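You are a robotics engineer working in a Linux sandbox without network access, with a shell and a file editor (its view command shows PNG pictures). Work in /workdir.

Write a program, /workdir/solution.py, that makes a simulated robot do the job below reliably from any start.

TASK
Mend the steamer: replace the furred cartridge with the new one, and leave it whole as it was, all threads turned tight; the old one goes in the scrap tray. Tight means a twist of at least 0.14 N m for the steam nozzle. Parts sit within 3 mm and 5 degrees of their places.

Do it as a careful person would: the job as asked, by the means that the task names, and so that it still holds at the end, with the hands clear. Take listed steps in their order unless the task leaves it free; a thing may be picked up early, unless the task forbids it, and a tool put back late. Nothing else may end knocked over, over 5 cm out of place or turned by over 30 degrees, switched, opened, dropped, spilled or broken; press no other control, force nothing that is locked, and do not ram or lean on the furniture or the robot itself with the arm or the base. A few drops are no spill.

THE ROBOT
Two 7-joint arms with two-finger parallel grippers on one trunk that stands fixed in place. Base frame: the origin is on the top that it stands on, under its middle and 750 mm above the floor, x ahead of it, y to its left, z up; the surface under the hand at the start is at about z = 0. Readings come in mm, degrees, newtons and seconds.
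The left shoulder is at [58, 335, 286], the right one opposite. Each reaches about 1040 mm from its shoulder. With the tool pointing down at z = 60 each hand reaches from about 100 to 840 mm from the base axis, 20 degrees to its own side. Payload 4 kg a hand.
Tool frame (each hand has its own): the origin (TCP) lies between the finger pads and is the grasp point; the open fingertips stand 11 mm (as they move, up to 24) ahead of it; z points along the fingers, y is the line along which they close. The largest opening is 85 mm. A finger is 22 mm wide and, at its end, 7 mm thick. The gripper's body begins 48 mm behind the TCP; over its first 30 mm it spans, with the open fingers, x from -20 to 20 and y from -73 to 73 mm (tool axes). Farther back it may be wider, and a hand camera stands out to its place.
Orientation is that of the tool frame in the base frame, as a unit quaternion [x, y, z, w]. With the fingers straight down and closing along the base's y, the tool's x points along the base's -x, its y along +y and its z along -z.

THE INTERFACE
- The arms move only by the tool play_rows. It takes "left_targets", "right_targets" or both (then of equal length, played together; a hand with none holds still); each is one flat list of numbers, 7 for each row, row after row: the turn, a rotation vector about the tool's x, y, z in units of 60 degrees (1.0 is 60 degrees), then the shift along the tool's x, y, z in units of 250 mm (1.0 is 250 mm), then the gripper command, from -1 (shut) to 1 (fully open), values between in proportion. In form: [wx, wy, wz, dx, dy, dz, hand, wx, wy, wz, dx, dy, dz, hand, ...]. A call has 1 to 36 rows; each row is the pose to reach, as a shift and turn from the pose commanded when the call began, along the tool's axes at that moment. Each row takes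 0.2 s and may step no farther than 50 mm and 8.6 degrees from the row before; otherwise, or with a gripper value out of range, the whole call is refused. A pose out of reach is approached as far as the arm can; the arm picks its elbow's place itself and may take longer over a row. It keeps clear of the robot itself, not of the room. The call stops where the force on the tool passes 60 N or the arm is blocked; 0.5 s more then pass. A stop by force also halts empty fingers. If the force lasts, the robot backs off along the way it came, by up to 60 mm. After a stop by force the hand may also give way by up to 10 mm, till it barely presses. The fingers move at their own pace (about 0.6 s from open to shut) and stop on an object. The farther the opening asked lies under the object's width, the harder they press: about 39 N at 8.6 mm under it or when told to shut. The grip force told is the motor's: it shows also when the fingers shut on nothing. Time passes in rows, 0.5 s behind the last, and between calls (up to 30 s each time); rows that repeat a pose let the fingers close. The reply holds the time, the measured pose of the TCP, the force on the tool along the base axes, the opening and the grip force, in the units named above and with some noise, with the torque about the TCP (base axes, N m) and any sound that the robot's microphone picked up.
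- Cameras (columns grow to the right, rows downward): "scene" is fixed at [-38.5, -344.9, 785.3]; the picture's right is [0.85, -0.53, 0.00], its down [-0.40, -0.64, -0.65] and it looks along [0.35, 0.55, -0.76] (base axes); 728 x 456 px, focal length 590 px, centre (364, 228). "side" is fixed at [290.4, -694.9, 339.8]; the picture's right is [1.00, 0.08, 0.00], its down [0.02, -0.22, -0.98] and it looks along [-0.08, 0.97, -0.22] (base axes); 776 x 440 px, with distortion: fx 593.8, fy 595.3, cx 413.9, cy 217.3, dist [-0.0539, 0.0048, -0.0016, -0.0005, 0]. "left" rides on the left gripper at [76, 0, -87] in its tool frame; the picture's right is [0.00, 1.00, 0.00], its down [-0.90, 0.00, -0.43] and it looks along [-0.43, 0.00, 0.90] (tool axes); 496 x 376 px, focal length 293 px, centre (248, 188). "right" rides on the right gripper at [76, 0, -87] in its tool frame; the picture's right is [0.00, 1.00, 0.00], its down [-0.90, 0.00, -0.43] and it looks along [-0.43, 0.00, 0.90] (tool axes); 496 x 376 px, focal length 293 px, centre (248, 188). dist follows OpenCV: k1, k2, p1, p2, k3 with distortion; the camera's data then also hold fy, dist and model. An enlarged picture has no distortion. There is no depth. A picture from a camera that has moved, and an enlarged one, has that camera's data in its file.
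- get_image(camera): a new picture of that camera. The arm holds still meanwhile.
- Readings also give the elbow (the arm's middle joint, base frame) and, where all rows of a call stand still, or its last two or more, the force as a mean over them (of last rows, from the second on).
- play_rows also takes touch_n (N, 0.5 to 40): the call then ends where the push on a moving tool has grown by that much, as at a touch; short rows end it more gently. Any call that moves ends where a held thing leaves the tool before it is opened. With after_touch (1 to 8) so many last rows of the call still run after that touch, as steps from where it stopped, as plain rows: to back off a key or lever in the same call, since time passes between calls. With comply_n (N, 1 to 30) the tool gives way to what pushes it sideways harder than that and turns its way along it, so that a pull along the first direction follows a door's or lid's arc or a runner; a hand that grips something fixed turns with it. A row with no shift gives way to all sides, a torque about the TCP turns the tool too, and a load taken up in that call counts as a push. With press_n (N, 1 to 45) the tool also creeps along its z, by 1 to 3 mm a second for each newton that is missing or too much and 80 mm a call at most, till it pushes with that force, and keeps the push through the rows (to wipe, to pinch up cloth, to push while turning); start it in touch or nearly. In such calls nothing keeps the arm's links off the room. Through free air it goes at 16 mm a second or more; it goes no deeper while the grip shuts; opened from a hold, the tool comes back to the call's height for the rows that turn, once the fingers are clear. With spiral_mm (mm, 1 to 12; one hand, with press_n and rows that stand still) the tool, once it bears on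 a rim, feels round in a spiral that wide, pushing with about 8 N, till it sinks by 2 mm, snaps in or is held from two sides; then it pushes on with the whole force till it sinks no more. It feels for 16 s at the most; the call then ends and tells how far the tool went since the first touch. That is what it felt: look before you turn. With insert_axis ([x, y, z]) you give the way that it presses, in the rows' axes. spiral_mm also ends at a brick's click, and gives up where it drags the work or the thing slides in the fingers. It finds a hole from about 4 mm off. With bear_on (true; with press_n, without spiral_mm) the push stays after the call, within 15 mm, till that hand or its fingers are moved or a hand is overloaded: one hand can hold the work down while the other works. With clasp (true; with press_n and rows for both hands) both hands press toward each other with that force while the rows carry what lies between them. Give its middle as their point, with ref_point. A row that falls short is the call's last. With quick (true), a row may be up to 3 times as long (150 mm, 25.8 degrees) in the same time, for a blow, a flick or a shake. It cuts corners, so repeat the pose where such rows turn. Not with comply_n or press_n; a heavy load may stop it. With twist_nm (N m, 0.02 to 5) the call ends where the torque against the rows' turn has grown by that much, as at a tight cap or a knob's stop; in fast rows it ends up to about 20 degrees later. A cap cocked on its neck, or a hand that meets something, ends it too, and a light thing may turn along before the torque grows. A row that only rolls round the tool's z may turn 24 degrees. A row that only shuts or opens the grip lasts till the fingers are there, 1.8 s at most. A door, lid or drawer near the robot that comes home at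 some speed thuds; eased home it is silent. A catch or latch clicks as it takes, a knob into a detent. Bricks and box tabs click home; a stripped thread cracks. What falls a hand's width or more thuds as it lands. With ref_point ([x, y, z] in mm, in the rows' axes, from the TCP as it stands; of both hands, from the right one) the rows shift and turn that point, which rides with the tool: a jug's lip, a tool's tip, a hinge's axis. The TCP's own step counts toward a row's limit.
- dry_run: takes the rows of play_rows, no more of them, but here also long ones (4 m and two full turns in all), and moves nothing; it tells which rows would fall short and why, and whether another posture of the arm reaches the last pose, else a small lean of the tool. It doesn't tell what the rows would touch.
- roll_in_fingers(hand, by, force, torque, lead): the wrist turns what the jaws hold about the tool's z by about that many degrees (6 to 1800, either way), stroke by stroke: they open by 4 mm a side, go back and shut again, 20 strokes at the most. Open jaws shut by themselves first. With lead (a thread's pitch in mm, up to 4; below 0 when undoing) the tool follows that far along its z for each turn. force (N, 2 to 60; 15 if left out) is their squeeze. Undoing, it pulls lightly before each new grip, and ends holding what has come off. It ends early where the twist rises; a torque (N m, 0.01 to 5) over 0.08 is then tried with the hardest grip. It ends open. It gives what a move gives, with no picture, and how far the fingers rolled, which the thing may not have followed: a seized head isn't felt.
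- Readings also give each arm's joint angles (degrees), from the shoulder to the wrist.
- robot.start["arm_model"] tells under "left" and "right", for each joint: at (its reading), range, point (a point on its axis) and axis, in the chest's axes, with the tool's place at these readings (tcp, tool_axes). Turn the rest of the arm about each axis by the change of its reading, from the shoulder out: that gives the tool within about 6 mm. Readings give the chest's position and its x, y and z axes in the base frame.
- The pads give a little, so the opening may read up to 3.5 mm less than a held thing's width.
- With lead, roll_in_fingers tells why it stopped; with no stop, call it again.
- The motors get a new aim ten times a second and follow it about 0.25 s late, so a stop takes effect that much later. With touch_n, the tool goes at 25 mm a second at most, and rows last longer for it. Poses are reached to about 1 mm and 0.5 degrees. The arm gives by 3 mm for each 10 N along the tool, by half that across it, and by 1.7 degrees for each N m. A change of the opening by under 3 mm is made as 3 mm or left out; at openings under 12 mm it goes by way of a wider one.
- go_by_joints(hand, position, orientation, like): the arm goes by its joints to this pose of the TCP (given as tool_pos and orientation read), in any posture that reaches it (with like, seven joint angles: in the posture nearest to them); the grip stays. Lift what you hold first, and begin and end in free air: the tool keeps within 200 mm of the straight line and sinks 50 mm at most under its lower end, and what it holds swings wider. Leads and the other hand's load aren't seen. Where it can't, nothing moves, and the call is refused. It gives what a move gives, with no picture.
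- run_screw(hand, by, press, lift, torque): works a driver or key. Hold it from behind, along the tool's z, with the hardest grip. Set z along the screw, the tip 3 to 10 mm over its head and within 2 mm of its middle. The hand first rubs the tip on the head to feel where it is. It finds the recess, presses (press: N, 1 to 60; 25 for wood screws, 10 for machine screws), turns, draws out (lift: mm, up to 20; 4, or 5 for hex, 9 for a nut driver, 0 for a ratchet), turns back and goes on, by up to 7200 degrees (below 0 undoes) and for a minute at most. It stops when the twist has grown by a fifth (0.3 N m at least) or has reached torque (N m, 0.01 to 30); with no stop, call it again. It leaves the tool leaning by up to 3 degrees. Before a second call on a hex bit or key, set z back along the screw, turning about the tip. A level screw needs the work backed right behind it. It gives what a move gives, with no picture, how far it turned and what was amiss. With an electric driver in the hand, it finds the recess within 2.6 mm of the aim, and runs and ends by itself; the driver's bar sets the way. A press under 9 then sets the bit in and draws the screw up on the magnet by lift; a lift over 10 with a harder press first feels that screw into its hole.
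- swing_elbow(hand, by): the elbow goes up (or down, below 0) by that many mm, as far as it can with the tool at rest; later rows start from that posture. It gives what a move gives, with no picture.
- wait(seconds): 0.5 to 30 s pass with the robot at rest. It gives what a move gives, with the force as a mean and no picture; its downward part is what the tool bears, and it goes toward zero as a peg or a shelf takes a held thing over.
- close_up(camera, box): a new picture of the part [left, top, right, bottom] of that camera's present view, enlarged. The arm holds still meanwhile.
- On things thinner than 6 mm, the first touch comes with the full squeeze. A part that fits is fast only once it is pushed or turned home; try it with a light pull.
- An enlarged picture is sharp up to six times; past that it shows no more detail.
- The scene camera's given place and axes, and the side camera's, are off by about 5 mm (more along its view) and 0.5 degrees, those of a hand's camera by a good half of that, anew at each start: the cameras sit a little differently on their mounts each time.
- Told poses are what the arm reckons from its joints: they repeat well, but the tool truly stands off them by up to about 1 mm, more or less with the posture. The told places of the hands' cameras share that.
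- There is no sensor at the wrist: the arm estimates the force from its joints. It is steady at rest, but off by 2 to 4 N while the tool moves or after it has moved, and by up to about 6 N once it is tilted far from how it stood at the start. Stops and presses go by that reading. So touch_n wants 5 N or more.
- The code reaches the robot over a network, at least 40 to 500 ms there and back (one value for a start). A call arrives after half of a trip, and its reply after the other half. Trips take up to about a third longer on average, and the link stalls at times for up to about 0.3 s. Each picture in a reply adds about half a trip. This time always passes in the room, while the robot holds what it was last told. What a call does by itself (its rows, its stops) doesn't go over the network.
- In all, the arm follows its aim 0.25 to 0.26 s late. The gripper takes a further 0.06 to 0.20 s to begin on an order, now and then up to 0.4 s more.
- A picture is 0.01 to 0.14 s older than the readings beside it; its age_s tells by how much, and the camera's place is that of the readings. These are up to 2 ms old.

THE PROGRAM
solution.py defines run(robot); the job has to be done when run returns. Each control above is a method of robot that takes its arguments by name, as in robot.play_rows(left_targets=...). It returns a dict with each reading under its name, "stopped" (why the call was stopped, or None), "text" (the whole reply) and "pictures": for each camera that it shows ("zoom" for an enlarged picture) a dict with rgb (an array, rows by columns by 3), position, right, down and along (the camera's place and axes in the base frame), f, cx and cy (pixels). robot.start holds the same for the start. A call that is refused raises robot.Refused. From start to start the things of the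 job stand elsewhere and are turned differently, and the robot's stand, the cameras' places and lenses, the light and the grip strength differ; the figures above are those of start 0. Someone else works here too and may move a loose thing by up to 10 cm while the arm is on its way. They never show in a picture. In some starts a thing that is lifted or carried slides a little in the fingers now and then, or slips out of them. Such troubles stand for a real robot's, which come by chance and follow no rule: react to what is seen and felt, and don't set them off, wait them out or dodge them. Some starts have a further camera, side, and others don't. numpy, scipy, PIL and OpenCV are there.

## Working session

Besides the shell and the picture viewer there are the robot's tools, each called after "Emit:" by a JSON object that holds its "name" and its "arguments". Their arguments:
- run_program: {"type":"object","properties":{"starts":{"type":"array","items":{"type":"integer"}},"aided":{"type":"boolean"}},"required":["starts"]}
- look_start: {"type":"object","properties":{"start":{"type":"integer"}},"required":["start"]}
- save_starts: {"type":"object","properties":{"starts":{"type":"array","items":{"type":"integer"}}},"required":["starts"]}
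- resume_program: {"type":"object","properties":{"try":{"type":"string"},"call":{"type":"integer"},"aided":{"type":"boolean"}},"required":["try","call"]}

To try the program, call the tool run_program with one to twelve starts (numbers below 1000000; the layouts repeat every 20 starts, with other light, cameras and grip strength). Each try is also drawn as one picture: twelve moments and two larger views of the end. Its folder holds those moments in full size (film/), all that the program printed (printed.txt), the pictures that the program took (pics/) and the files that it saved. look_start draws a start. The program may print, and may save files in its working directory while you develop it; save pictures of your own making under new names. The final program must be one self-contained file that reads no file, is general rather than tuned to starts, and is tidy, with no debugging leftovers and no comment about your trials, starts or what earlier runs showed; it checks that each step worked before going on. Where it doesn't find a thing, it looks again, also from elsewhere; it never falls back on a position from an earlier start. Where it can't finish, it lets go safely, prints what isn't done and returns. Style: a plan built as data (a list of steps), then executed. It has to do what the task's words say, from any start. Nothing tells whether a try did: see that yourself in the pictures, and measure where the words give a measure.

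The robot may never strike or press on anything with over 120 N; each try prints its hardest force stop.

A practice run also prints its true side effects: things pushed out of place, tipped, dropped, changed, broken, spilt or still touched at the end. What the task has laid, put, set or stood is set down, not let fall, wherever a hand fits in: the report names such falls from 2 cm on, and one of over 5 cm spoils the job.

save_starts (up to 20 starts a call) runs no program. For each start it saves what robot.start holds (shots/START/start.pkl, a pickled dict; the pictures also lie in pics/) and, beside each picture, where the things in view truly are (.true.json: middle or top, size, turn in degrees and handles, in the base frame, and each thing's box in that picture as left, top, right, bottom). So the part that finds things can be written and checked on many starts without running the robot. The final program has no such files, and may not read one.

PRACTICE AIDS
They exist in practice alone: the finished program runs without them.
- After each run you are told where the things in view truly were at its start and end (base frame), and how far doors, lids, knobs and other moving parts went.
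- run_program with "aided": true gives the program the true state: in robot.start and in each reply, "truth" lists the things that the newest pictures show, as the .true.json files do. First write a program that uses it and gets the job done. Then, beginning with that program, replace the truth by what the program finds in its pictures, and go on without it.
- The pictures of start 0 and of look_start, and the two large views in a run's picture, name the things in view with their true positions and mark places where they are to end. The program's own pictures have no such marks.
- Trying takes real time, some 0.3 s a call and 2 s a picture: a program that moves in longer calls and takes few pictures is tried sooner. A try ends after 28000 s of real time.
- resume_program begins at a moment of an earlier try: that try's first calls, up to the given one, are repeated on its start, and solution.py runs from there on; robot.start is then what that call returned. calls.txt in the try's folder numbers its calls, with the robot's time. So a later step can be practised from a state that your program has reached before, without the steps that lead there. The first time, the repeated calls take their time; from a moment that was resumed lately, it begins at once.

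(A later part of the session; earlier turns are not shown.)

View /tmp/m0.png

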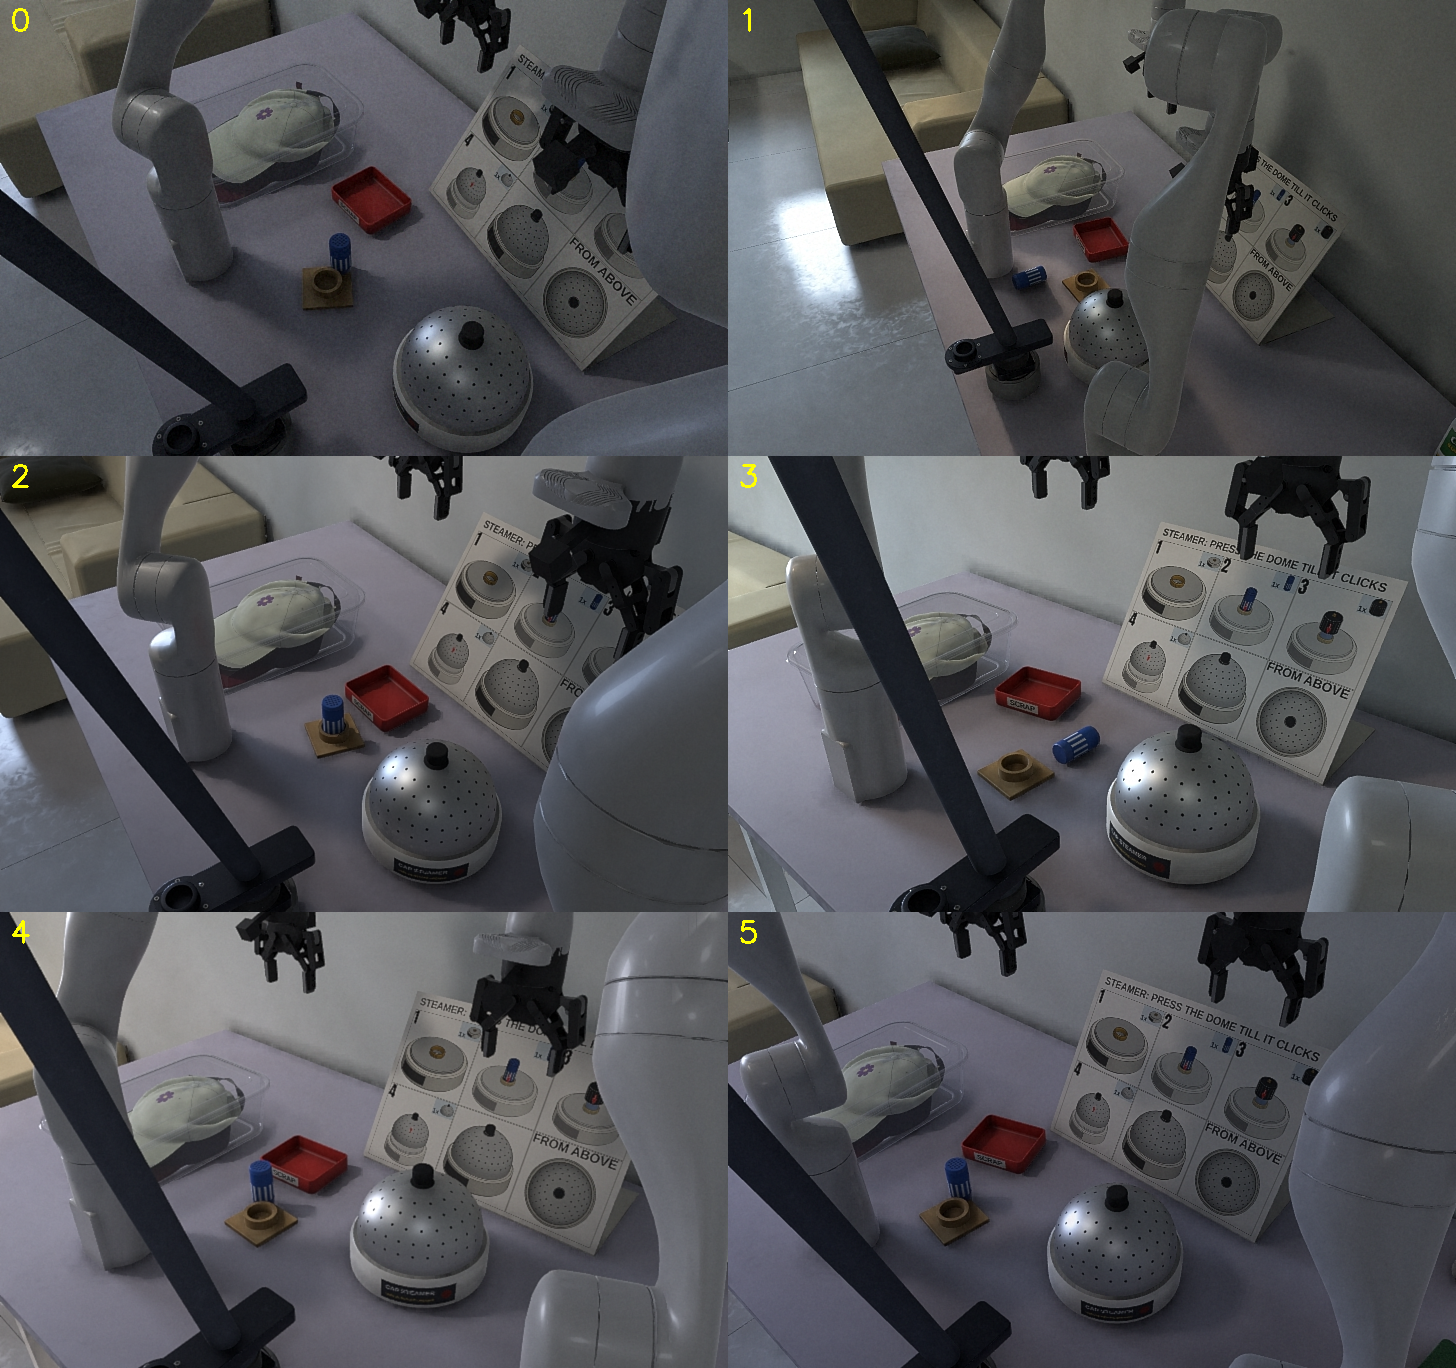

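View /tmp/m6.png

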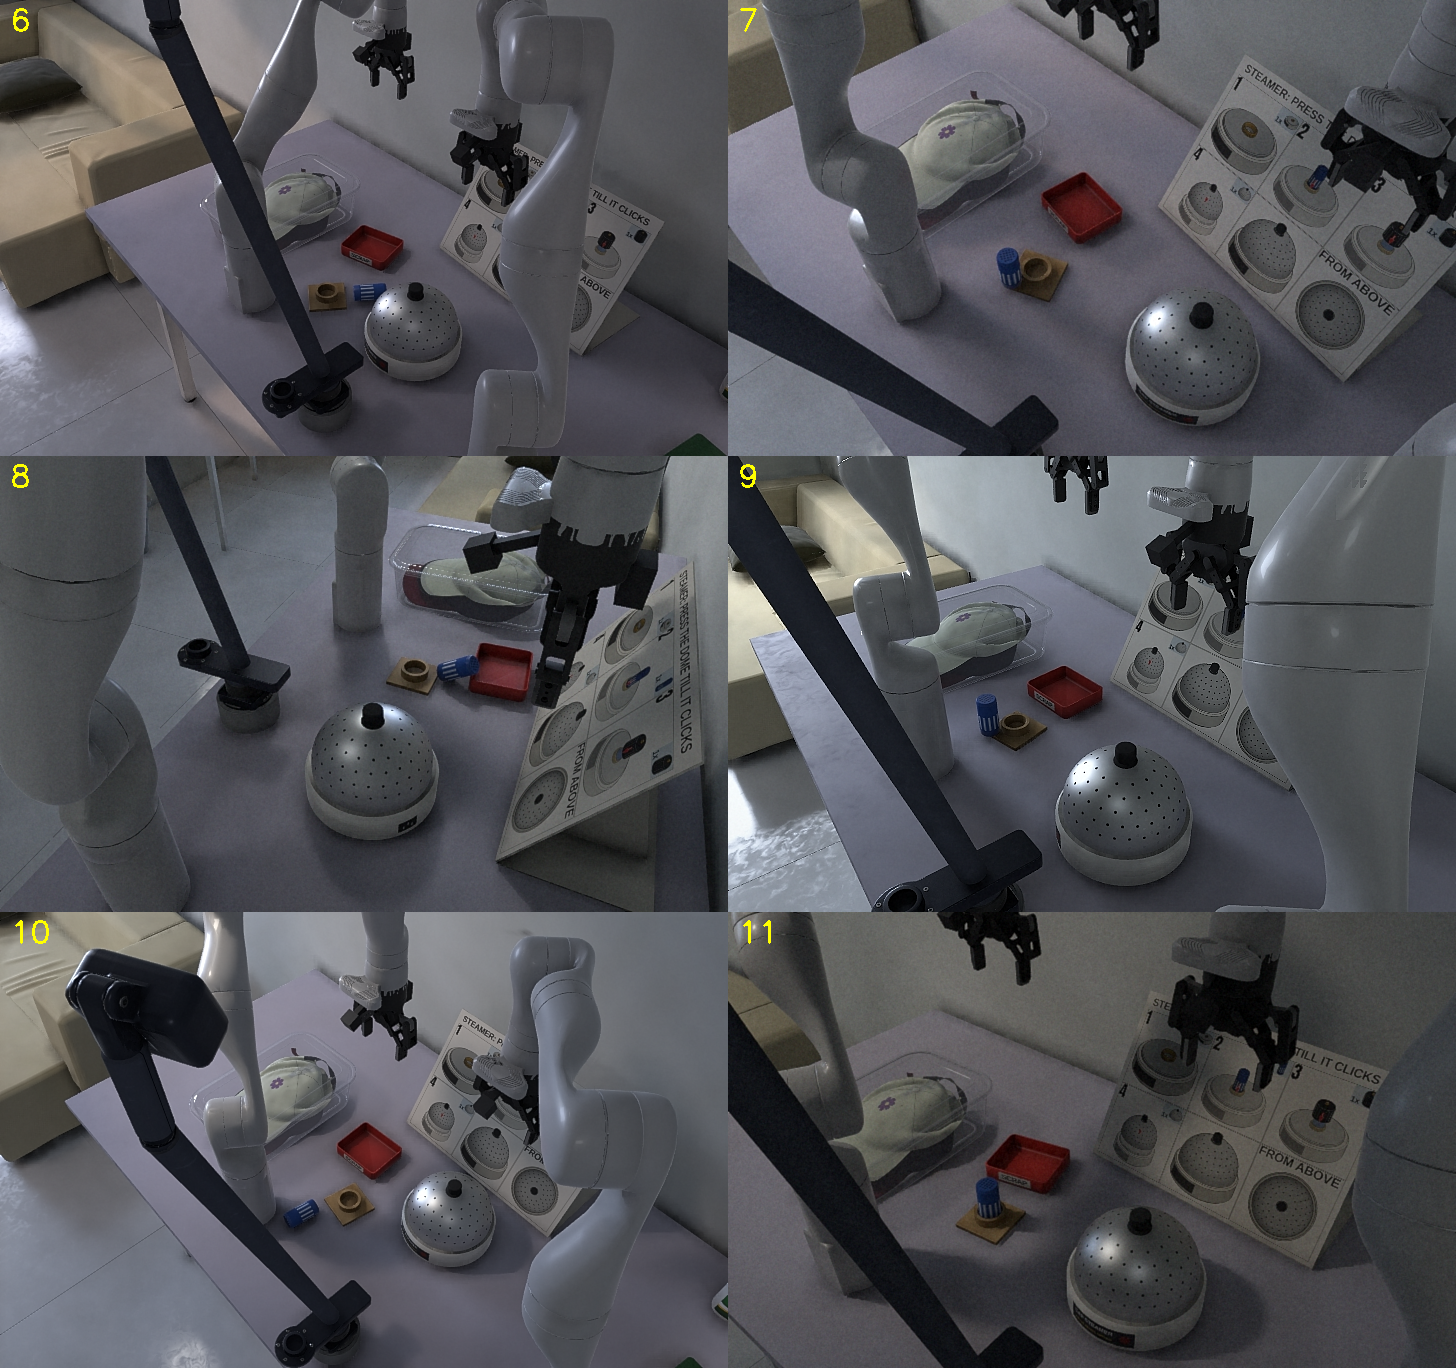

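View /tmp/m12.png

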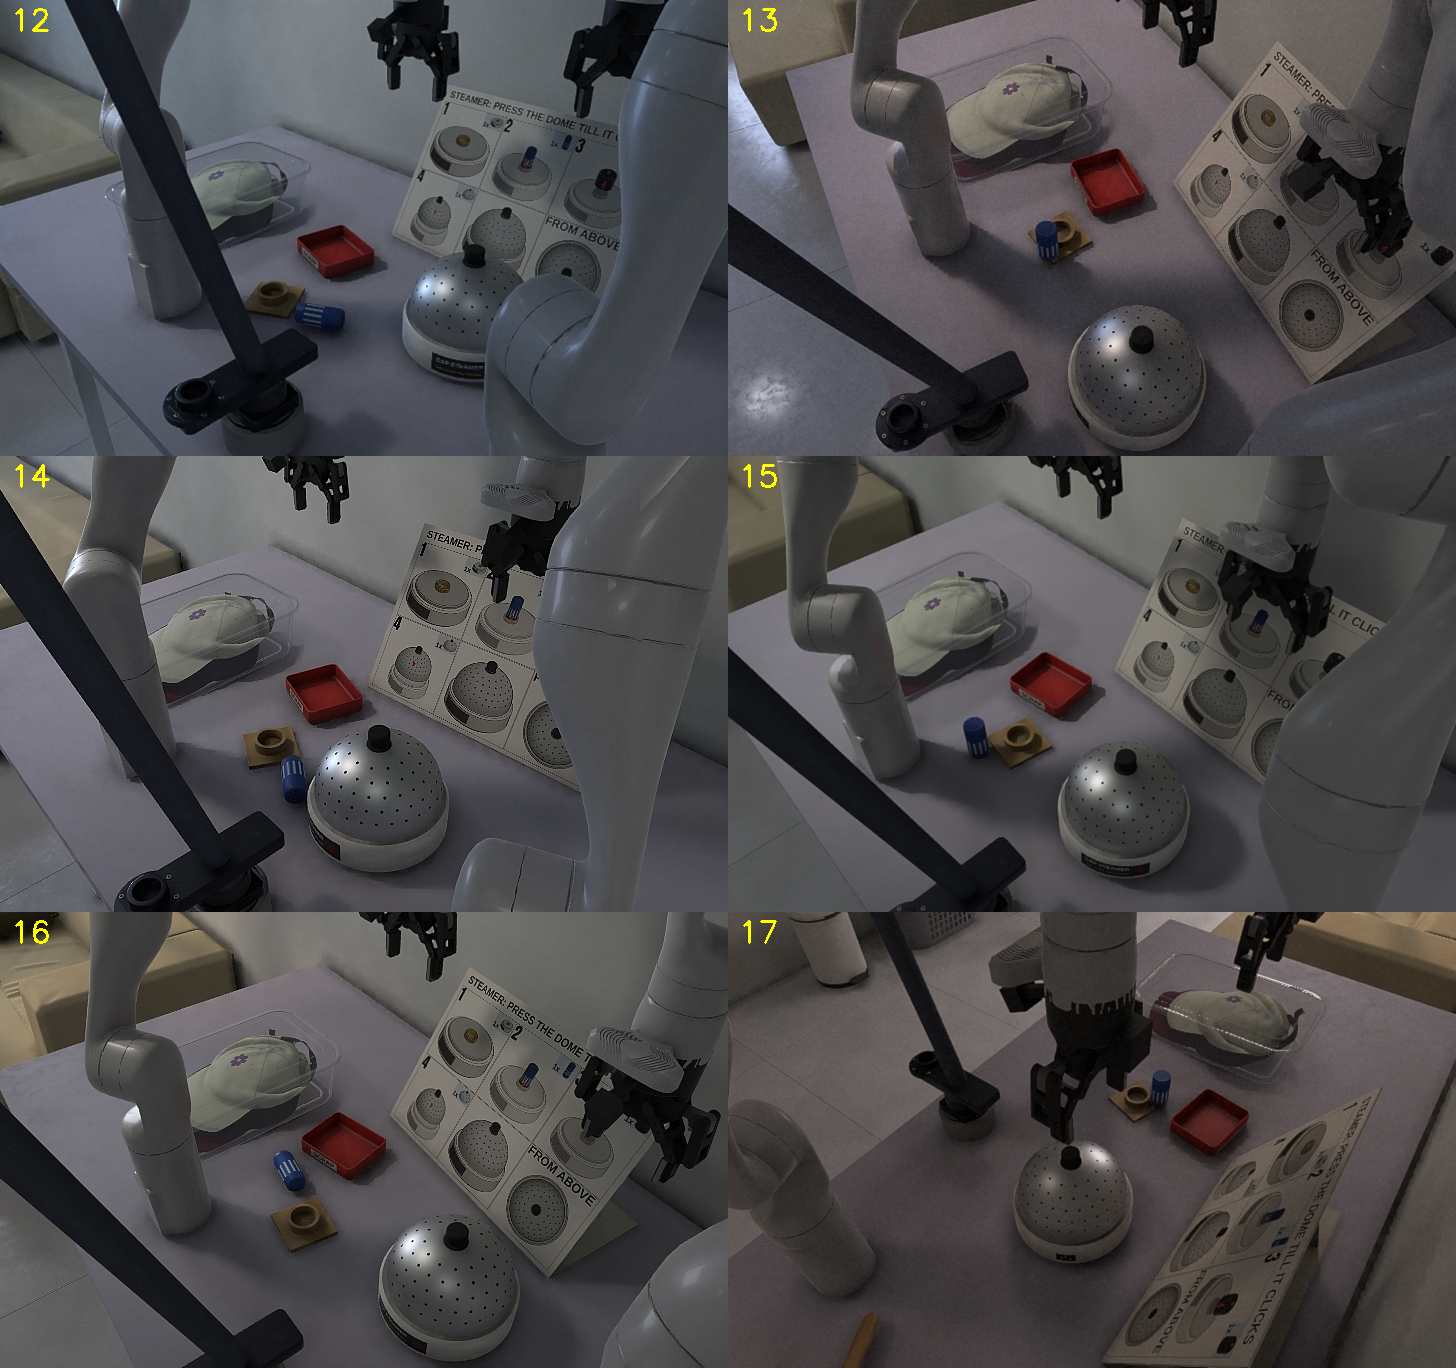

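```bash
cd /workdir; python3 -c "
import pickle,json,glob
for i in range(20):
    d=pickle.load(open(f'shots/{i}/start.pkl','rb'))
    th={}
    for f in glob.glob(f'shots/{i}/pics/*.true.json'):
        for t in json.load(open(f))['things']:
            if 'centre' in t: th[t['name']]=t
    print(i,list(d['pictures']),d['left_tool_pos'],d['right_tool_pos'],d['chest position'])
    for n in ['cap steamer','steam dome','new cartridge','cartridge board','scrap tray','cap steamer leaflet']:
        t=th.pop(n,None)
        print('   ',n,t and (t['centre'],t['size'],t['yaw']))
    print('   ',[(n,t['centre']) for n,t in th.items()])
"
```

```text
0 ['scene', 'right', 'left', 'side'] [518.8, 257.8, 283.0] [353.7, -128.4, 368.0] [-0.1, -0.1, 285.9]
    cap steamer ([276.0, -85.0, 36.0], [190.0, 190.0, 72.0], -104.0)
    steam dome ([276.0, -85.0, 105.0], [171.0, 171.0, 106.0], -104.0)
    new cartridge ([242.0, 186.0, 43.0], [34.0, 34.0, 70.0], -163.0)
    cartridge board ([204.0, 167.0, 12.0], [80.0, 80.0, 24.0], -118.0)
    scrap tray ([364.0, 285.0, 15.0], [120.0, 100.0, 30.0], -85.0)
    cap steamer leaflet ([553.0, 40.0, 133.0], [420.0, 193.0, 265.0], -94.0)
    [('box lid', [263.0, 508.0, 100.0]), ('baseball cap', [294.0, 505.0, 74.0]), ('storage box', [263.0, 508.0, 50.0])]
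1 ['scene', 'right', 'left', 'side'] [500.8, 377.3, 301.4] [373.6, -45.8, 299.6] [0.1, 0.1, 285.9]
    cap steamer ([196.0, -19.0, 36.0], [190.0, 190.0, 72.0], -120.0)
    steam dome ([196.0, -19.0, 105.0], [171.0, 171.0, 106.0], -120.0)
    new cartridge ([116.0, 237.0, 17.0], [34.0, 34.0, 70.0], -85.0)
    cartridge board ([225.0, 176.0, 12.0], [80.0, 80.0, 24.0], -83.0)
    scrap tray ([315.0, 299.0, 15.0], [120.0, 100.0, 30.0], -94.0)
    cap steamer leaflet ([558.0, 91.0, 133.0], [420.0, 193.0, 265.0], -90.0)
    [('box lid', [263.0, 508.0, 100.0]), ('baseball cap', [272.0, 514.0, 49.0]), ('storage box', [263.0, 508.0, 50.0])]
2 ['scene', 'right', 'left', 'side'] [456.6, 295.0, 326.5] [362.2, -101.3, 359.3] [-0.0, 0.0, 285.8]
    cap steamer ([261.0, -8.0, 36.0], [190.0, 190.0, 72.0], -38.0)
    steam dome ([261.0, -8.0, 105.0], [171.0, 171.0, 106.0], -38.0)
    new cartridge ([243.0, 222.0, 43.0], [34.0, 34.0, 70.0], -104.0)
    cartridge board ([243.0, 222.0, 12.0], [80.0, 80.0, 24.0], -104.0)
    scrap tray ([360.0, 241.0, 15.0], [120.0, 100.0, 30.0], -88.0)
    cap steamer leaflet ([562.0, 100.0, 133.0], [420.0, 193.0, 265.0], -87.0)
    [('box lid', [263.0, 508.0, 100.0]), ('baseball cap', [269.0, 514.0, 46.0]), ('storage box', [263.0, 508.0, 50.0]), ('spray bottle trigger', [587.0, -451.0, 225.0])]
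3 ['scene', 'right', 'left', 'side'] [384.9, 251.7, 354.0] [363.5, -96.7, 346.0] [-0.2, 0.1, 285.9]
    cap steamer ([257.0, -61.0, 36.0], [190.0, 190.0, 72.0], -94.0)
    steam dome ([257.0, -61.0, 105.0], [171.0, 171.0, 106.0], -94.0)
    new cartridge ([294.0, 150.0, 17.0], [34.0, 34.0, 70.0], 85.0)
    cartridge board ([197.0, 181.0, 12.0], [80.0, 80.0, 24.0], -97.0)
    scrap tray ([367.0, 302.0, 15.0], [120.0, 100.0, 30.0], -78.0)
    cap steamer leaflet ([567.0, 41.0, 133.0], [420.0, 193.0, 265.0], -93.0)
    [('box lid', [263.0, 508.0, 100.0]), ('baseball cap', [272.0, 514.0, 49.0]), ('storage box', [263.0, 508.0, 50.0]), ('spray bottle trigger', [587.0, -451.0, 225.0])]
4 ['scene', 'right', 'left', 'side'] [482.7, 400.5, 278.8] [455.9, -57.8, 276.0] [-0.1, -0.1, 285.7]
    cap steamer ([313.0, -14.0, 36.0], [190.0, 190.0, 72.0], -54.0)
    steam dome ([313.0, -14.0, 105.0], [171.0, 171.0, 106.0], -54.0)
    new cartridge ([256.0, 244.0, 43.0], [34.0, 34.0, 70.0], 20.0)
    cartridge board ([224.0, 216.0, 12.0], [80.0, 80.0, 24.0], -93.0)
    scrap tray ([368.0, 268.0, 15.0], [120.0, 100.0, 30.0], -85.0)
    cap steamer leaflet ([569.0, 14.0, 133.0], [420.0, 193.0, 265.0], -88.0)
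    [('box lid', [263.0, 508.0, 100.0]), ('baseball cap', [272.0, 514.0, 49.0]), ('storage box', [263.0, 508.0, 50.0])]
5 ['scene', 'right', 'left', 'side'] [355.5, 291.8, 358.8] [454.1, -69.2, 369.9] [0.0, -0.1, 285.8]
    cap steamer ([275.0, -15.0, 36.0], [190.0, 190.0, 72.0], -49.0)
    steam dome ([275.0, -15.0, 105.0], [171.0, 171.0, 106.0], -49.0)
    new cartridge ([226.0, 261.0, 43.0], [34.0, 34.0, 70.0], -95.0)
    cartridge board ([189.0, 237.0, 12.0], [80.0, 80.0, 24.0], -100.0)
    scrap tray ([356.0, 299.0, 15.0], [120.0, 100.0, 30.0], -73.0)
    cap steamer leaflet ([542.0, 64.0, 133.0], [420.0, 193.0, 265.0], -90.0)
    [('box lid', [263.0, 558.0, 100.0]), ('spray bottle trigger', [587.0, -401.0, 225.0]), ('baseball cap', [272.0, 564.0, 49.0]), ('storage box', [263.0, 558.0, 50.0])]
6 ['scene', 'right', 'left', 'side'] [514.2, 414.7, 328.3] [376.0, -6.6, 318.1] [-0.0, -0.1, 285.8]
    cap steamer ([226.0, 10.0, 36.0], [190.0, 190.0, 72.0], -102.0)
    steam dome ([226.0, 10.0, 105.0], [171.0, 171.0, 106.0], -102.0)
    new cartridge ([252.0, 169.0, 17.0], [34.0, 34.0, 70.0], -124.0)
    cartridge board ([180.0, 228.0, 12.0], [80.0, 80.0, 24.0], -124.0)
    scrap tray ([358.0, 285.0, 15.0], [120.0, 100.0, 30.0], -73.0)
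    cap steamer leaflet ([570.0, -23.0, 133.0], [420.0, 193.0, 265.0], -94.0)
    [('box lid', [263.0, 508.0, 100.0]), ('baseball cap', [272.0, 514.0, 49.0]), ('storage box', [263.0, 508.0, 50.0])]
7 ['scene', 'right', 'left', 'side'] [397.0, 231.7, 364.0] [436.2, -145.6, 342.5] [0.1, 0.0, 285.7]
    cap steamer ([295.0, -56.0, 36.0], [190.0, 190.0, 72.0], -73.0)
    steam dome ([295.0, -56.0, 105.0], [171.0, 171.0, 106.0], -73.0)
    new cartridge ([192.0, 238.0, 43.0], [34.0, 34.0, 70.0], 153.0)
    cartridge board ([231.0, 222.0, 12.0], [80.0, 80.0, 24.0], -64.0)
    scrap tray ([377.0, 274.0, 15.0], [120.0, 100.0, 30.0], -96.0)
    cap steamer leaflet ([558.0, -30.0, 133.0], [420.0, 193.0, 265.0], -96.0)
    [('spray bottle trigger', [587.0, -451.0, 225.0]), ('box lid', [263.0, 508.0, 100.0]), ('baseball cap', [294.0, 505.0, 74.0]), ('storage box', [263.0, 508.0, 50.0])]
8 ['scene', 'right', 'left', 'side'] [467.0, 277.6, 294.2] [445.3, -116.6, 325.0] [0.1, 0.0, 285.7]
    cap steamer ([248.0, -69.0, 36.0], [190.0, 190.0, 72.0], -127.0)
    steam dome ([248.0, -69.0, 105.0], [171.0, 171.0, 106.0], -127.0)
    new cartridge ([299.0, 211.0, 33.0], [34.0, 34.0, 70.0], -58.0)
    cartridge board ([225.0, 198.0, 12.0], [80.0, 80.0, 24.0], -92.0)
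    scrap tray ([370.0, 256.0, 15.0], [120.0, 100.0, 30.0], -85.0)
    cap steamer leaflet ([542.0, 85.0, 133.0], [420.0, 193.0, 265.0], -91.0)
    [('box lid', [263.0, 508.0, 100.0]), ('spray bottle trigger', [587.0, -451.0, 225.0]), ('baseball cap', [269.0, 514.0, 46.0]), ('storage box', [263.0, 508.0, 50.0])]
9 ['scene', 'right', 'left', 'side'] [397.2, 370.8, 369.7] [373.6, 44.7, 298.6] [0.1, -0.0, 286.1]
    cap steamer ([230.0, 21.0, 36.0], [190.0, 190.0, 72.0], -131.0)
    steam dome ([230.0, 21.0, 105.0], [171.0, 171.0, 106.0], -131.0)
    new cartridge ([184.0, 339.0, 43.0], [34.0, 34.0, 70.0], 114.0)
    cartridge board ([225.0, 320.0, 12.0], [80.0, 80.0, 24.0], -76.0)
    scrap tray ([356.0, 359.0, 15.0], [120.0, 100.0, 30.0], -84.0)
    cap steamer leaflet ([571.0, 150.0, 133.0], [420.0, 193.0, 265.0], -86.0)
    [('box lid', [263.0, 608.0, 100.0]), ('baseball cap', [269.0, 614.0, 46.0]), ('storage box', [263.0, 608.0, 50.0])]
10 ['scene', 'right', 'left', 'side'] [373.4, 268.6, 327.1] [375.3, -27.6, 346.2] [0.0, 0.0, 285.8]
    cap steamer ([330.0, 21.0, 36.0], [190.0, 190.0, 72.0], -100.0)
    steam dome ([330.0, 21.0, 105.0], [171.0, 171.0, 106.0], -100.0)
    new cartridge ([121.0, 244.0, 17.0], [34.0, 34.0, 70.0], 82.0)
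    cartridge board ([216.0, 200.0, 12.0], [80.0, 80.0, 24.0], -100.0)
    scrap tray ([341.0, 272.0, 15.0], [120.0, 100.0, 30.0], -87.0)
    cap steamer leaflet ([563.0, 71.0, 133.0], [420.0, 193.0, 265.0], -91.0)
    [('box lid', [263.0, 508.0, 100.0]), ('baseball cap', [272.0, 514.0, 49.0]), ('storage box', [263.0, 508.0, 50.0])]
11 ['scene', 'right', 'left', 'side'] [414.8, 352.1, 336.1] [372.3, -51.3, 334.6] [-0.0, 0.0, 285.8]
    cap steamer ([268.0, -17.0, 36.0], [190.0, 190.0, 72.0], -86.0)
    steam dome ([268.0, -17.0, 105.0], [171.0, 171.0, 106.0], -86.0)
    new cartridge ([247.0, 246.0, 43.0], [34.0, 34.0, 70.0], -82.0)
    cartridge board ([247.0, 246.0, 12.0], [80.0, 80.0, 24.0], -82.0)
    scrap tray ([377.0, 283.0, 15.0], [120.0, 100.0, 30.0], -76.0)
    cap steamer leaflet ([568.0, 9.0, 133.0], [420.0, 193.0, 265.0], -92.0)
    [('box lid', [263.0, 508.0, 100.0]), ('baseball cap', [269.0, 514.0, 46.0]), ('storage box', [263.0, 508.0, 50.0])]
12 ['scene', 'right', 'left', 'side'] [434.8, 149.6, 310.6] [421.5, -183.9, 345.1] [-0.1, -0.1, 285.9]
    cap steamer ([317.0, -69.0, 36.0], [190.0, 190.0, 72.0], -54.0)
    steam dome ([317.0, -69.0, 105.0], [171.0, 171.0, 106.0], -54.0)
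    new cartridge ([188.0, 111.0, 17.0], [34.0, 34.0, 70.0], 29.0)
    cartridge board ([176.0, 212.0, 12.0], [80.0, 80.0, 24.0], -59.0)
    scrap tray ([336.0, 242.0, 15.0], [120.0, 100.0, 30.0], -103.0)
    cap steamer leaflet ([560.0, 15.0, 133.0], [420.0, 193.0, 265.0], -90.0)
    [('spray bottle trigger', [587.0, -451.0, 225.0]), ('spray bottle', [600.0, -485.0, 135.0]), ('sponge', [390.0, -485.0, 16.0]), ('box lid', [263.0, 508.0, 100.0])]
13 ['scene', 'right', 'left', 'side'] [402.7, 221.5, 348.2] [453.0, -75.7, 280.9] [0.1, -0.1, 286.0]
    cap steamer ([216.0, -55.0, 36.0], [190.0, 190.0, 72.0], -101.0)
    steam dome ([216.0, -55.0, 105.0], [171.0, 171.0, 106.0], -101.0)
    new cartridge ([201.0, 205.0, 43.0], [34.0, 34.0, 70.0], 21.0)
    cartridge board ([234.0, 230.0, 12.0], [80.0, 80.0, 24.0], -82.0)
    scrap tray ([358.0, 294.0, 15.0], [120.0, 100.0, 30.0], -95.0)
    cap steamer leaflet ([550.0, 30.0, 133.0], [420.0, 193.0, 265.0], -94.0)
    [('box lid', [263.0, 508.0, 100.0]), ('spray bottle trigger', [587.0, -451.0, 225.0]), ('baseball cap', [294.0, 505.0, 74.0]), ('storage box', [263.0, 508.0, 50.0])]
14 ['scene', 'right', 'left', 'side'] [478.1, 406.8, 272.8] [457.2, -54.9, 270.6] [-0.0, -0.0, 285.9]
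    cap steamer ([234.0, -9.0, 36.0], [190.0, 190.0, 72.0], -103.0)
    steam dome ([234.0, -9.0, 105.0], [171.0, 171.0, 106.0], -103.0)
    new cartridge ([188.0, 118.0, 17.0], [34.0, 34.0, 70.0], -33.0)
    cartridge board ([213.0, 212.0, 12.0], [80.0, 80.0, 24.0], -117.0)
    scrap tray ([356.0, 256.0, 15.0], [120.0, 100.0, 30.0], -106.0)
    cap steamer leaflet ([556.0, 34.0, 133.0], [420.0, 193.0, 265.0], -84.0)
    [('box lid', [263.0, 508.0, 100.0]), ('baseball cap', [272.0, 514.0, 49.0]), ('storage box', [263.0, 508.0, 50.0]), ('spray bottle trigger', [587.0, -451.0, 225.0])]
15 ['scene', 'right', 'left', 'side'] [458.3, 292.8, 326.4] [456.2, -58.8, 282.9] [0.0, 0.1, 285.7]
    cap steamer ([250.0, -19.0, 36.0], [190.0, 190.0, 72.0], -52.0)
    steam dome ([250.0, -19.0, 105.0], [171.0, 171.0, 106.0], -52.0)
    new cartridge ([169.0, 238.0, 35.0], [34.0, 34.0, 70.0], -91.0)
    cartridge board ([230.0, 206.0, 12.0], [80.0, 80.0, 24.0], -98.0)
    scrap tray ([349.0, 267.0, 15.0], [120.0, 100.0, 30.0], -82.0)
    cap steamer leaflet ([555.0, 10.0, 133.0], [420.0, 193.0, 265.0], -92.0)
    [('box lid', [263.0, 508.0, 100.0]), ('baseball cap', [272.0, 514.0, 49.0]), ('storage box', [263.0, 508.0, 50.0]), ('spray bottle trigger', [587.0, -451.0, 225.0])]
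16 ['scene', 'right', 'left', 'side'] [468.3, 275.6, 332.6] [441.1, -130.6, 283.6] [0.1, 0.1, 285.9]
    cap steamer ([291.0, -40.0, 36.0], [190.0, 190.0, 72.0], -88.0)
    steam dome ([291.0, -40.0, 105.0], [171.0, 171.0, 106.0], -88.0)
    new cartridge ([237.0, 292.0, 17.0], [34.0, 34.0, 70.0], 169.0)
    cartridge board ([201.0, 190.0, 12.0], [80.0, 80.0, 24.0], -99.0)
    scrap tray ([346.0, 290.0, 15.0], [120.0, 100.0, 30.0], -78.0)
    cap steamer leaflet ([546.0, 98.0, 133.0], [420.0, 193.0, 265.0], -95.0)
    [('box lid', [263.0, 508.0, 100.0]), ('baseball cap', [272.0, 514.0, 49.0]), ('storage box', [263.0, 508.0, 50.0]), ('spray bottle', [600.0, -485.0, 135.0]), ('sponge', [390.0, -485.0, 16.0])]
17 ['scene', 'right', 'left', 'side'] [392.8, 239.8, 351.0] [361.6, -102.3, 352.0] [-0.1, 0.2, 285.6]
    cap steamer ([281.0, -43.0, 36.0], [190.0, 190.0, 72.0], -149.0)
    steam dome ([281.0, -43.0, 105.0], [171.0, 171.0, 106.0], -149.0)
    new cartridge ([264.0, 249.0, 43.0], [34.0, 34.0, 70.0], -88.0)
    cartridge board ([226.0, 229.0, 12.0], [80.0, 80.0, 24.0], -107.0)
    scrap tray ([370.0, 255.0, 15.0], [120.0, 100.0, 30.0], -97.0)
    cap steamer leaflet ([547.0, 1.0, 133.0], [420.0, 193.0, 265.0], -88.0)
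    [('box lid', [263.0, 508.0, 100.0]), ('baseball cap', [272.0, 514.0, 49.0]), ('storage box', [263.0, 508.0, 50.0])]
18 ['scene', 'right', 'left', 'side'] [506.1, 401.3, 277.8] [451.6, -85.2, 307.0] [0.0, 0.0, 285.8]
    cap steamer ([245.0, -17.0, 36.0], [190.0, 190.0, 72.0], -77.0)
    steam dome ([245.0, -17.0, 105.0], [171.0, 171.0, 106.0], -77.0)
    new cartridge ([254.0, 120.0, 17.0], [34.0, 34.0, 70.0], 38.0)
    cartridge board None
    scrap tray ([307.0, 303.0, 15.0], [120.0, 100.0, 30.0], -73.0)
    cap steamer leaflet ([569.0, -20.0, 133.0], [420.0, 193.0, 265.0], -95.0)
    [('box lid', [263.0, 508.0, 100.0]), ('baseball cap', [269.0, 514.0, 46.0]), ('storage box', [263.0, 508.0, 50.0]), ('spray bottle trigger', [587.0, -451.0, 225.0])]
19 ['scene', 'right', 'left', 'side'] [408.1, 211.2, 314.1] [500.3, -211.8, 266.0] [0.1, -0.0, 285.8]
    cap steamer ([233.0, -83.0, 36.0], [190.0, 190.0, 72.0], -70.0)
    steam dome ([233.0, -83.0, 105.0], [171.0, 171.0, 106.0], -70.0)
    new cartridge ([227.0, 298.0, 17.0], [34.0, 34.0, 70.0], -3.0)
    cartridge board ([204.0, 207.0, 12.0], [80.0, 80.0, 24.0], -94.0)
    scrap tray ([340.0, 298.0, 15.0], [120.0, 100.0, 30.0], -86.0)
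    cap steamer leaflet ([543.0, -15.0, 133.0], [420.0, 193.0, 265.0], -90.0)
    [('spray bottle trigger', [587.0, -451.0, 225.0]), ('spray bottle', [600.0, -485.0, 135.0]), ('sponge', [390.0, -485.0, 16.0]), ('box lid', [263.0, 508.0, 100.0]), ('baseball cap', [269.0, 514.0, 46.0]), ('storage box', [263.0, 508.0, 50.0]), ('cap brush', [209.0, -428.0, 16.0])]
```

```bash
cd /workdir; cat > solution.py <<'EOF'
def run(robot):
    for box in ([400,50,700,330],[420,70,570,180],[540,90,690,230],[380,160,520,280],[470,190,640,330],[240,250,390,350],[360,250,550,440]):
        r=robot.close_up(camera="scene", box=box)
        print(r['text'], {k:(v if k!='rgb' else v.shape) for k,v in r['pictures']['zoom'].items()})
    print(robot.start.get('truth'))
    print([m for m in dir(robot)])
EOF
```

```text
(no output)
```

Emit:
{"name": "run_program", "arguments": {"starts": [3], "aided": true}}

```text
start 3: the program ran to its end; ended at 2 s after 7 calls; force stops 0; side effects: none; picture: runs/002_start3/film.png
truly, at the start (base frame, mm): cap steamer middle [257.0, -61.0, 36.0], turned -94.0 degrees; new cartridge middle [294.0, 150.0, 17.0], turned 85.0 degrees; steam dome middle [257.0, -61.0, 105.0], turned -94.0 degrees; scrap tray top [367.0, 302.0, 4.0], turned -78.0 degrees; scrap tray middle [367.0, 302.0, 15.0], turned -78.0 degrees; cap steamer leaflet middle [567.0, 41.0, 133.0], turned -93.0 degrees; box lid middle [263.0, 508.0, 100.0], turned -88.0 degrees; cartridge board middle [197.0, 181.0, 12.0], turned -97.0 degrees; baseball cap middle [294.0, 505.0, 74.0], its own corners [[165.0, 584.0, 38.0], [165.0, 441.0, 27.0], [373.0, 430.0, 60.0], [370.0, 566.0, 82.0]], 71% lying open; storage box middle [263.0, 508.0, 50.0], turned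 -88.0 degrees; spray bottle trigger middle [587.0, -451.0, 225.0], turned to -0.0 degrees (shut 0.0, open 20.0); baseball cap middle [272.0, 514.0, 49.0], its own corners [[123.0, 580.0, 15.0], [133.0, 430.0, 13.0], [343.0, 438.0, 15.0], [400.0, 607.0, 62.0]], 68% lying open
truly, at the end (base frame, mm): cap steamer middle [257.0, -61.0, 36.0], turned -94.0 degrees; new cartridge middle [294.0, 150.0, 17.0], turned 85.0 degrees; steam dome middle [257.0, -61.0, 105.0], turned -94.0 degrees; scrap tray top [367.0, 302.0, 4.0], turned -78.0 degrees; scrap tray middle [367.0, 302.0, 15.0], turned -78.0 degrees; cap steamer leaflet middle [567.0, 41.0, 133.0], turned -93.0 degrees; box lid middle [263.0, 508.0, 100.0], turned -88.0 degrees; cartridge board middle [197.0, 181.0, 12.0], turned -97.0 degrees; baseball cap middle [294.0, 505.0, 74.0], its own corners [[165.0, 584.0, 38.0], [165.0, 441.0, 27.0], [373.0, 430.0, 60.0], [370.0, 566.0, 82.0]], 71% lying open; storage box middle [263.0, 508.0, 50.0], turned -88.0 degrees; spray bottle trigger middle [587.0, -451.0, 225.0], turned to -0.0 degrees (shut 0.0, open 20.0); baseball cap middle [272.0, 514.0, 49.0], its own corners [[123.0, 580.0, 15.0], [133.0, 430.0, 13.0], [343.0, 438.0, 15.0], [400.0, 607.0, 62.0]], 68% lying open
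truly, parts that move: spray bottle trigger turns from 0 (shut) to 20 (open) degrees: -0 at the start, -0 to -0 on the way, -0 at the end
)}
[{'name': 'cap steamer', 'centre': [257.0, -61.0, 36.0], 'size': [190.0, 190.0, 72.0], 'yaw': -94.0, 'tilt': 0, 'foot_top_z': [0.0, 72.0]}, {'name': 'new cartridge', 'centre': [294.0, 150.0, 17.0], 'size': [34.0, 34.0, 70.0], 'yaw': 85.0, 'tilt': 90, 'foot_top_z': [-6.0, 40.0]}, {'name': 'steam dome', 'centre': [257.0, -61.0, 105.0], 'size': [171.0, 171.0, 106.0], 'yaw': -94.0, 'tilt': 0, 'foot_top_z': [52.0, 158.0]}, {'name': 'scrap tray', 'top': [367.0, 302.0, 4.0], 'size': [114.0, 94.0], 'yaw': -78.0}, {'name': 'scrap tray', 'centre': [367.0, 302.0, 15.0], 'size': [120.0, 100.0, 30.0], 'yaw': -78.0, 'tilt': 0, 'foot_top_z': [0.0, 30.0]}, {'name': 'cap steamer leaflet', 'centre': [567.0, 41.0, 133.0], 'size': [420.0, 193.0, 265.0], 'yaw': -93.0, 'tilt': 0, 'foot_top_z': [0.0, 265.0]}, {'name': 'box lid', 'centre': [263.0, 508.0, 100.0], 'size': [233.0, 367.0, 15.0], 'yaw': -88.0, 'tilt': 0, 'foot_top_z': [92.0, 108.0]}, {'name': 'cartridge board', 'centre': [197.0, 181.0, 12.0], 'size': [80.0, 80.0, 24.0], 'yaw': -97.0, 'tilt': 0, 'foot_top_z': [0.0, 24.0]}, {'name': 'baseball cap', 'centre': [294.0, 505.0, 74.0], 'corners': [[407.0, 532.0, 80.0], [156.0, 578.0, 38.0], [148.0, 456.0, 30.0], [373.0, 430.0, 60.0]], 'top_z': 104.0, 'own_corners': [[165.0, 584.0, 38.0], [165.0, 441.0, 27.0], [373.0, 430.0, 60.0], [370.0, 566.0, 82.0]], 'lies_open': 0.71}, {'name': 'storage box', 'centre': [263.0, 508.0, 50.0], 'size': [224.0, 358.0, 100.0], 'yaw': -88.0, 'tilt': 0, 'foot_top_z': [0.0, 100.0]}, {'name': 'spray bottle trigger', 'centre': [587.0, -451.0, 225.0], 'handles': [[585.0, -444.0, 220.0]], 'moves': 'turns', 'axis': [-0.94, -0.34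, 0.0], 'pivot': [589.0, -455.0, 248.0], 'now': -0.0, 'shut_open': [0.0, 20.0]}, {'name': 'baseball cap', 'centre': [272.0, 514.0, 49.0], 'corners': [[355.0, 448.0, 26.0], [400.0, 607.0, 62.0], [115.0, 572.0, 19.0], [124.0, 437.0, 17.0]], 'top_z': 100.0, 'own_corners': [[123.0, 580.0, 15.0], [133.0, 430.0, 13.0], [343.0, 438.0, 15.0], [400.0, 607.0, 62.0]], 'lies_open': 0.68}]
['Refused', '__class__', '__delattr__', '__dict__', '__dir__', '__doc__', '__eq__', '__firstlineno__', '__format__', '__ge__', '__getattr__', '__getattribute__', '__getstate__', '__gt__', '__hash__', '__init__', '__init_subclass__', '__le__', '__lt__', '__module__', '__ne__', '__new__', '__reduce__', '__reduce_ex__', '__repr__', '__setattr__', '__sizeof__', '__static_attributes__', '__str__', '__subclasshook__', '__weakref__', '_answer', '_n', 'start']
```

```bash
cd /workdir; ls -R runs/002_start3; cat runs/002_start3/calls.txt; head -c 2500 runs/002_start3/printed.txt
```

```text
runs/002_start3:
calls.txt
film
film.png
pics
printed.txt
solution.py

runs/002_start3/film:
00_0s.png
01_0s.png
02_0s.png
03_0s.png
04_0s.png
05_0s.png
06_2s.png
07_2s.png
08_2s.png
09_2s.png
10_2s.png
11_2s.png

runs/002_start3/pics:
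000_left.json
000_left.png
000_right.json
000_right.png
000_scene.json
000_scene.png
000_side.json
000_side.png
001_zoom.json
001_zoom.png
002_zoom.json
002_zoom.png
003_zoom.json
003_zoom.png
004_zoom.json
004_zoom.png
005_zoom.json
005_zoom.png
006_zoom.json
006_zoom.png
007_zoom.json
007_zoom.png
1 0.1 s close_up
2 0.5 s close_up
3 0.8 s close_up
4 1.2 s close_up
5 1.6 s close_up
6 1.9 s close_up
7 2.2 s close_up
1.63 times; it has an f, cx and cy of its own {'position': array([-281.2, -361.1,  570.1]), 'right': array([ 0.6518, -0.7583,  0.    ]), 'down': array([-0.3736, -0.3212, -0.8702]), 'along': array([ 0.6599,  0.5672, -0.4927]), 'f': 1020.2, 'cx': 135.2, 'cy': 289.9, 'age_s': 0.033, 'rgb': (456, 728, 3)}
4.15 times; it has an f, cx and cy of its own {'position': array([-281.2, -361.1,  570.1]), 'right': array([ 0.6518, -0.7583,  0.    ]), 'down': array([-0.3736, -0.3212, -0.8702]), 'along': array([ 0.6599,  0.5672, -0.4927]), 'f': 2596.8, 'cx': -179.1, 'cy': 655.0, 'age_s': 0.027, 'rgb': (456, 728, 3)}
3.26 times; it has an f, cx and cy of its own {'position': array([-281.2, -361.1,  570.1]), 'right': array([ 0.6518, -0.7583,  0.    ]), 'down': array([-0.3736, -0.3212, -0.8702]), 'along': array([ 0.6599,  0.5672, -0.4927]), 'f': 2040.4, 'cx': -453.5, 'cy': 449.5, 'age_s': 0.045, 'rgb': (456, 728, 3)}
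3.80 times; it has an f, cx and cy of its own {'position': array([-281.2, -361.1,  570.1]), 'right': array([ 0.6518, -0.7583,  0.    ]), 'down': array([-0.3736, -0.3212, -0.8702]), 'along': array([ 0.6599,  0.5672, -0.4927]), 'f': 2380.4, 'cx': 37.2, 'cy': 258.4, 'age_s': 0.053, 'rgb': (456, 728, 3)}
3.26 times; it has an f, cx and cy of its own {'position': array([-281.2, -361.1,  570.1]), 'right': array([ 0.6518, -0.7583,  0.    ]), 'down': array([-0.3736, -0.3212, -0.8702]), 'along': array([ 0.6599,  0.5672, -0.4927]), 'f': 2040.4, 'cx': -258.1, 'cy': 123.8, 'age_s': 0.031, 'rgb': (456, 728, 3)}
4.56 times; it has an f, cx and cy of its own {'position': array([-281.2, -361.1,  570.1]), 'right': array([ 0.6518, -0.7583,  0.    ]), 'down': array([-0.3736, -0.3212, -0.8702]), 'along': array([ 0.6599,  0.5672, -0.4927]), 'f': 2856.5, 'cx': 587.4, 'cy': -100.3, 'age_s': 0.042, 'rgb': (456, 728, 3)}
2.40 times; it has an f, cx and cy of its own {'position': array([-281.2, -361.1,  570.1]), 'right': array([ 0.6518, -0.7583,  0.    ]), 'down': array([-0.3736, -0.3212, -0.8702]), 'along': array([ 0.6599,  0.5672, -0.4927]), 'f': 1503.4, 'cx': 145.6, 'cy': -52.8, 'age_s': 0.049, 'rgb': (456, 728, 3)}
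[{'name': 'cap steamer', 'centre': [257.0, -61.0, 36.0], 'size': [190.0, 190.0, 72.0], 'yaw': -94.0, 'tilt': 0, 'foot_top_z': [0.0, 72.0]}, {'name': 'new cartridge', 'centre': [294.0, 150.0, 17.0], 'size': [34.0, 34.0, 70.0], 'yaw': 85.0, 'tilt': 90, 'foot_top_z': [-6.0, 40.0]}, {'name': 'steam dome', 'centre': [257.0, -61.0, 105.0], 'size': [171.0, 171.0, 106.0], 'yaw': -9
```

```bash
cd /workdir/runs/002_start3/pics; python3 -c "
import cv2,numpy as np
ims=[cv2.imread(f'00{i}_zoom.png') for i in range(2,8)]
cv2.imwrite('/tmp/a.png',np.vstack([np.hstack(ims[k:k+2]) for k in (0,2,4)]))"
```

```text
(no output)
```

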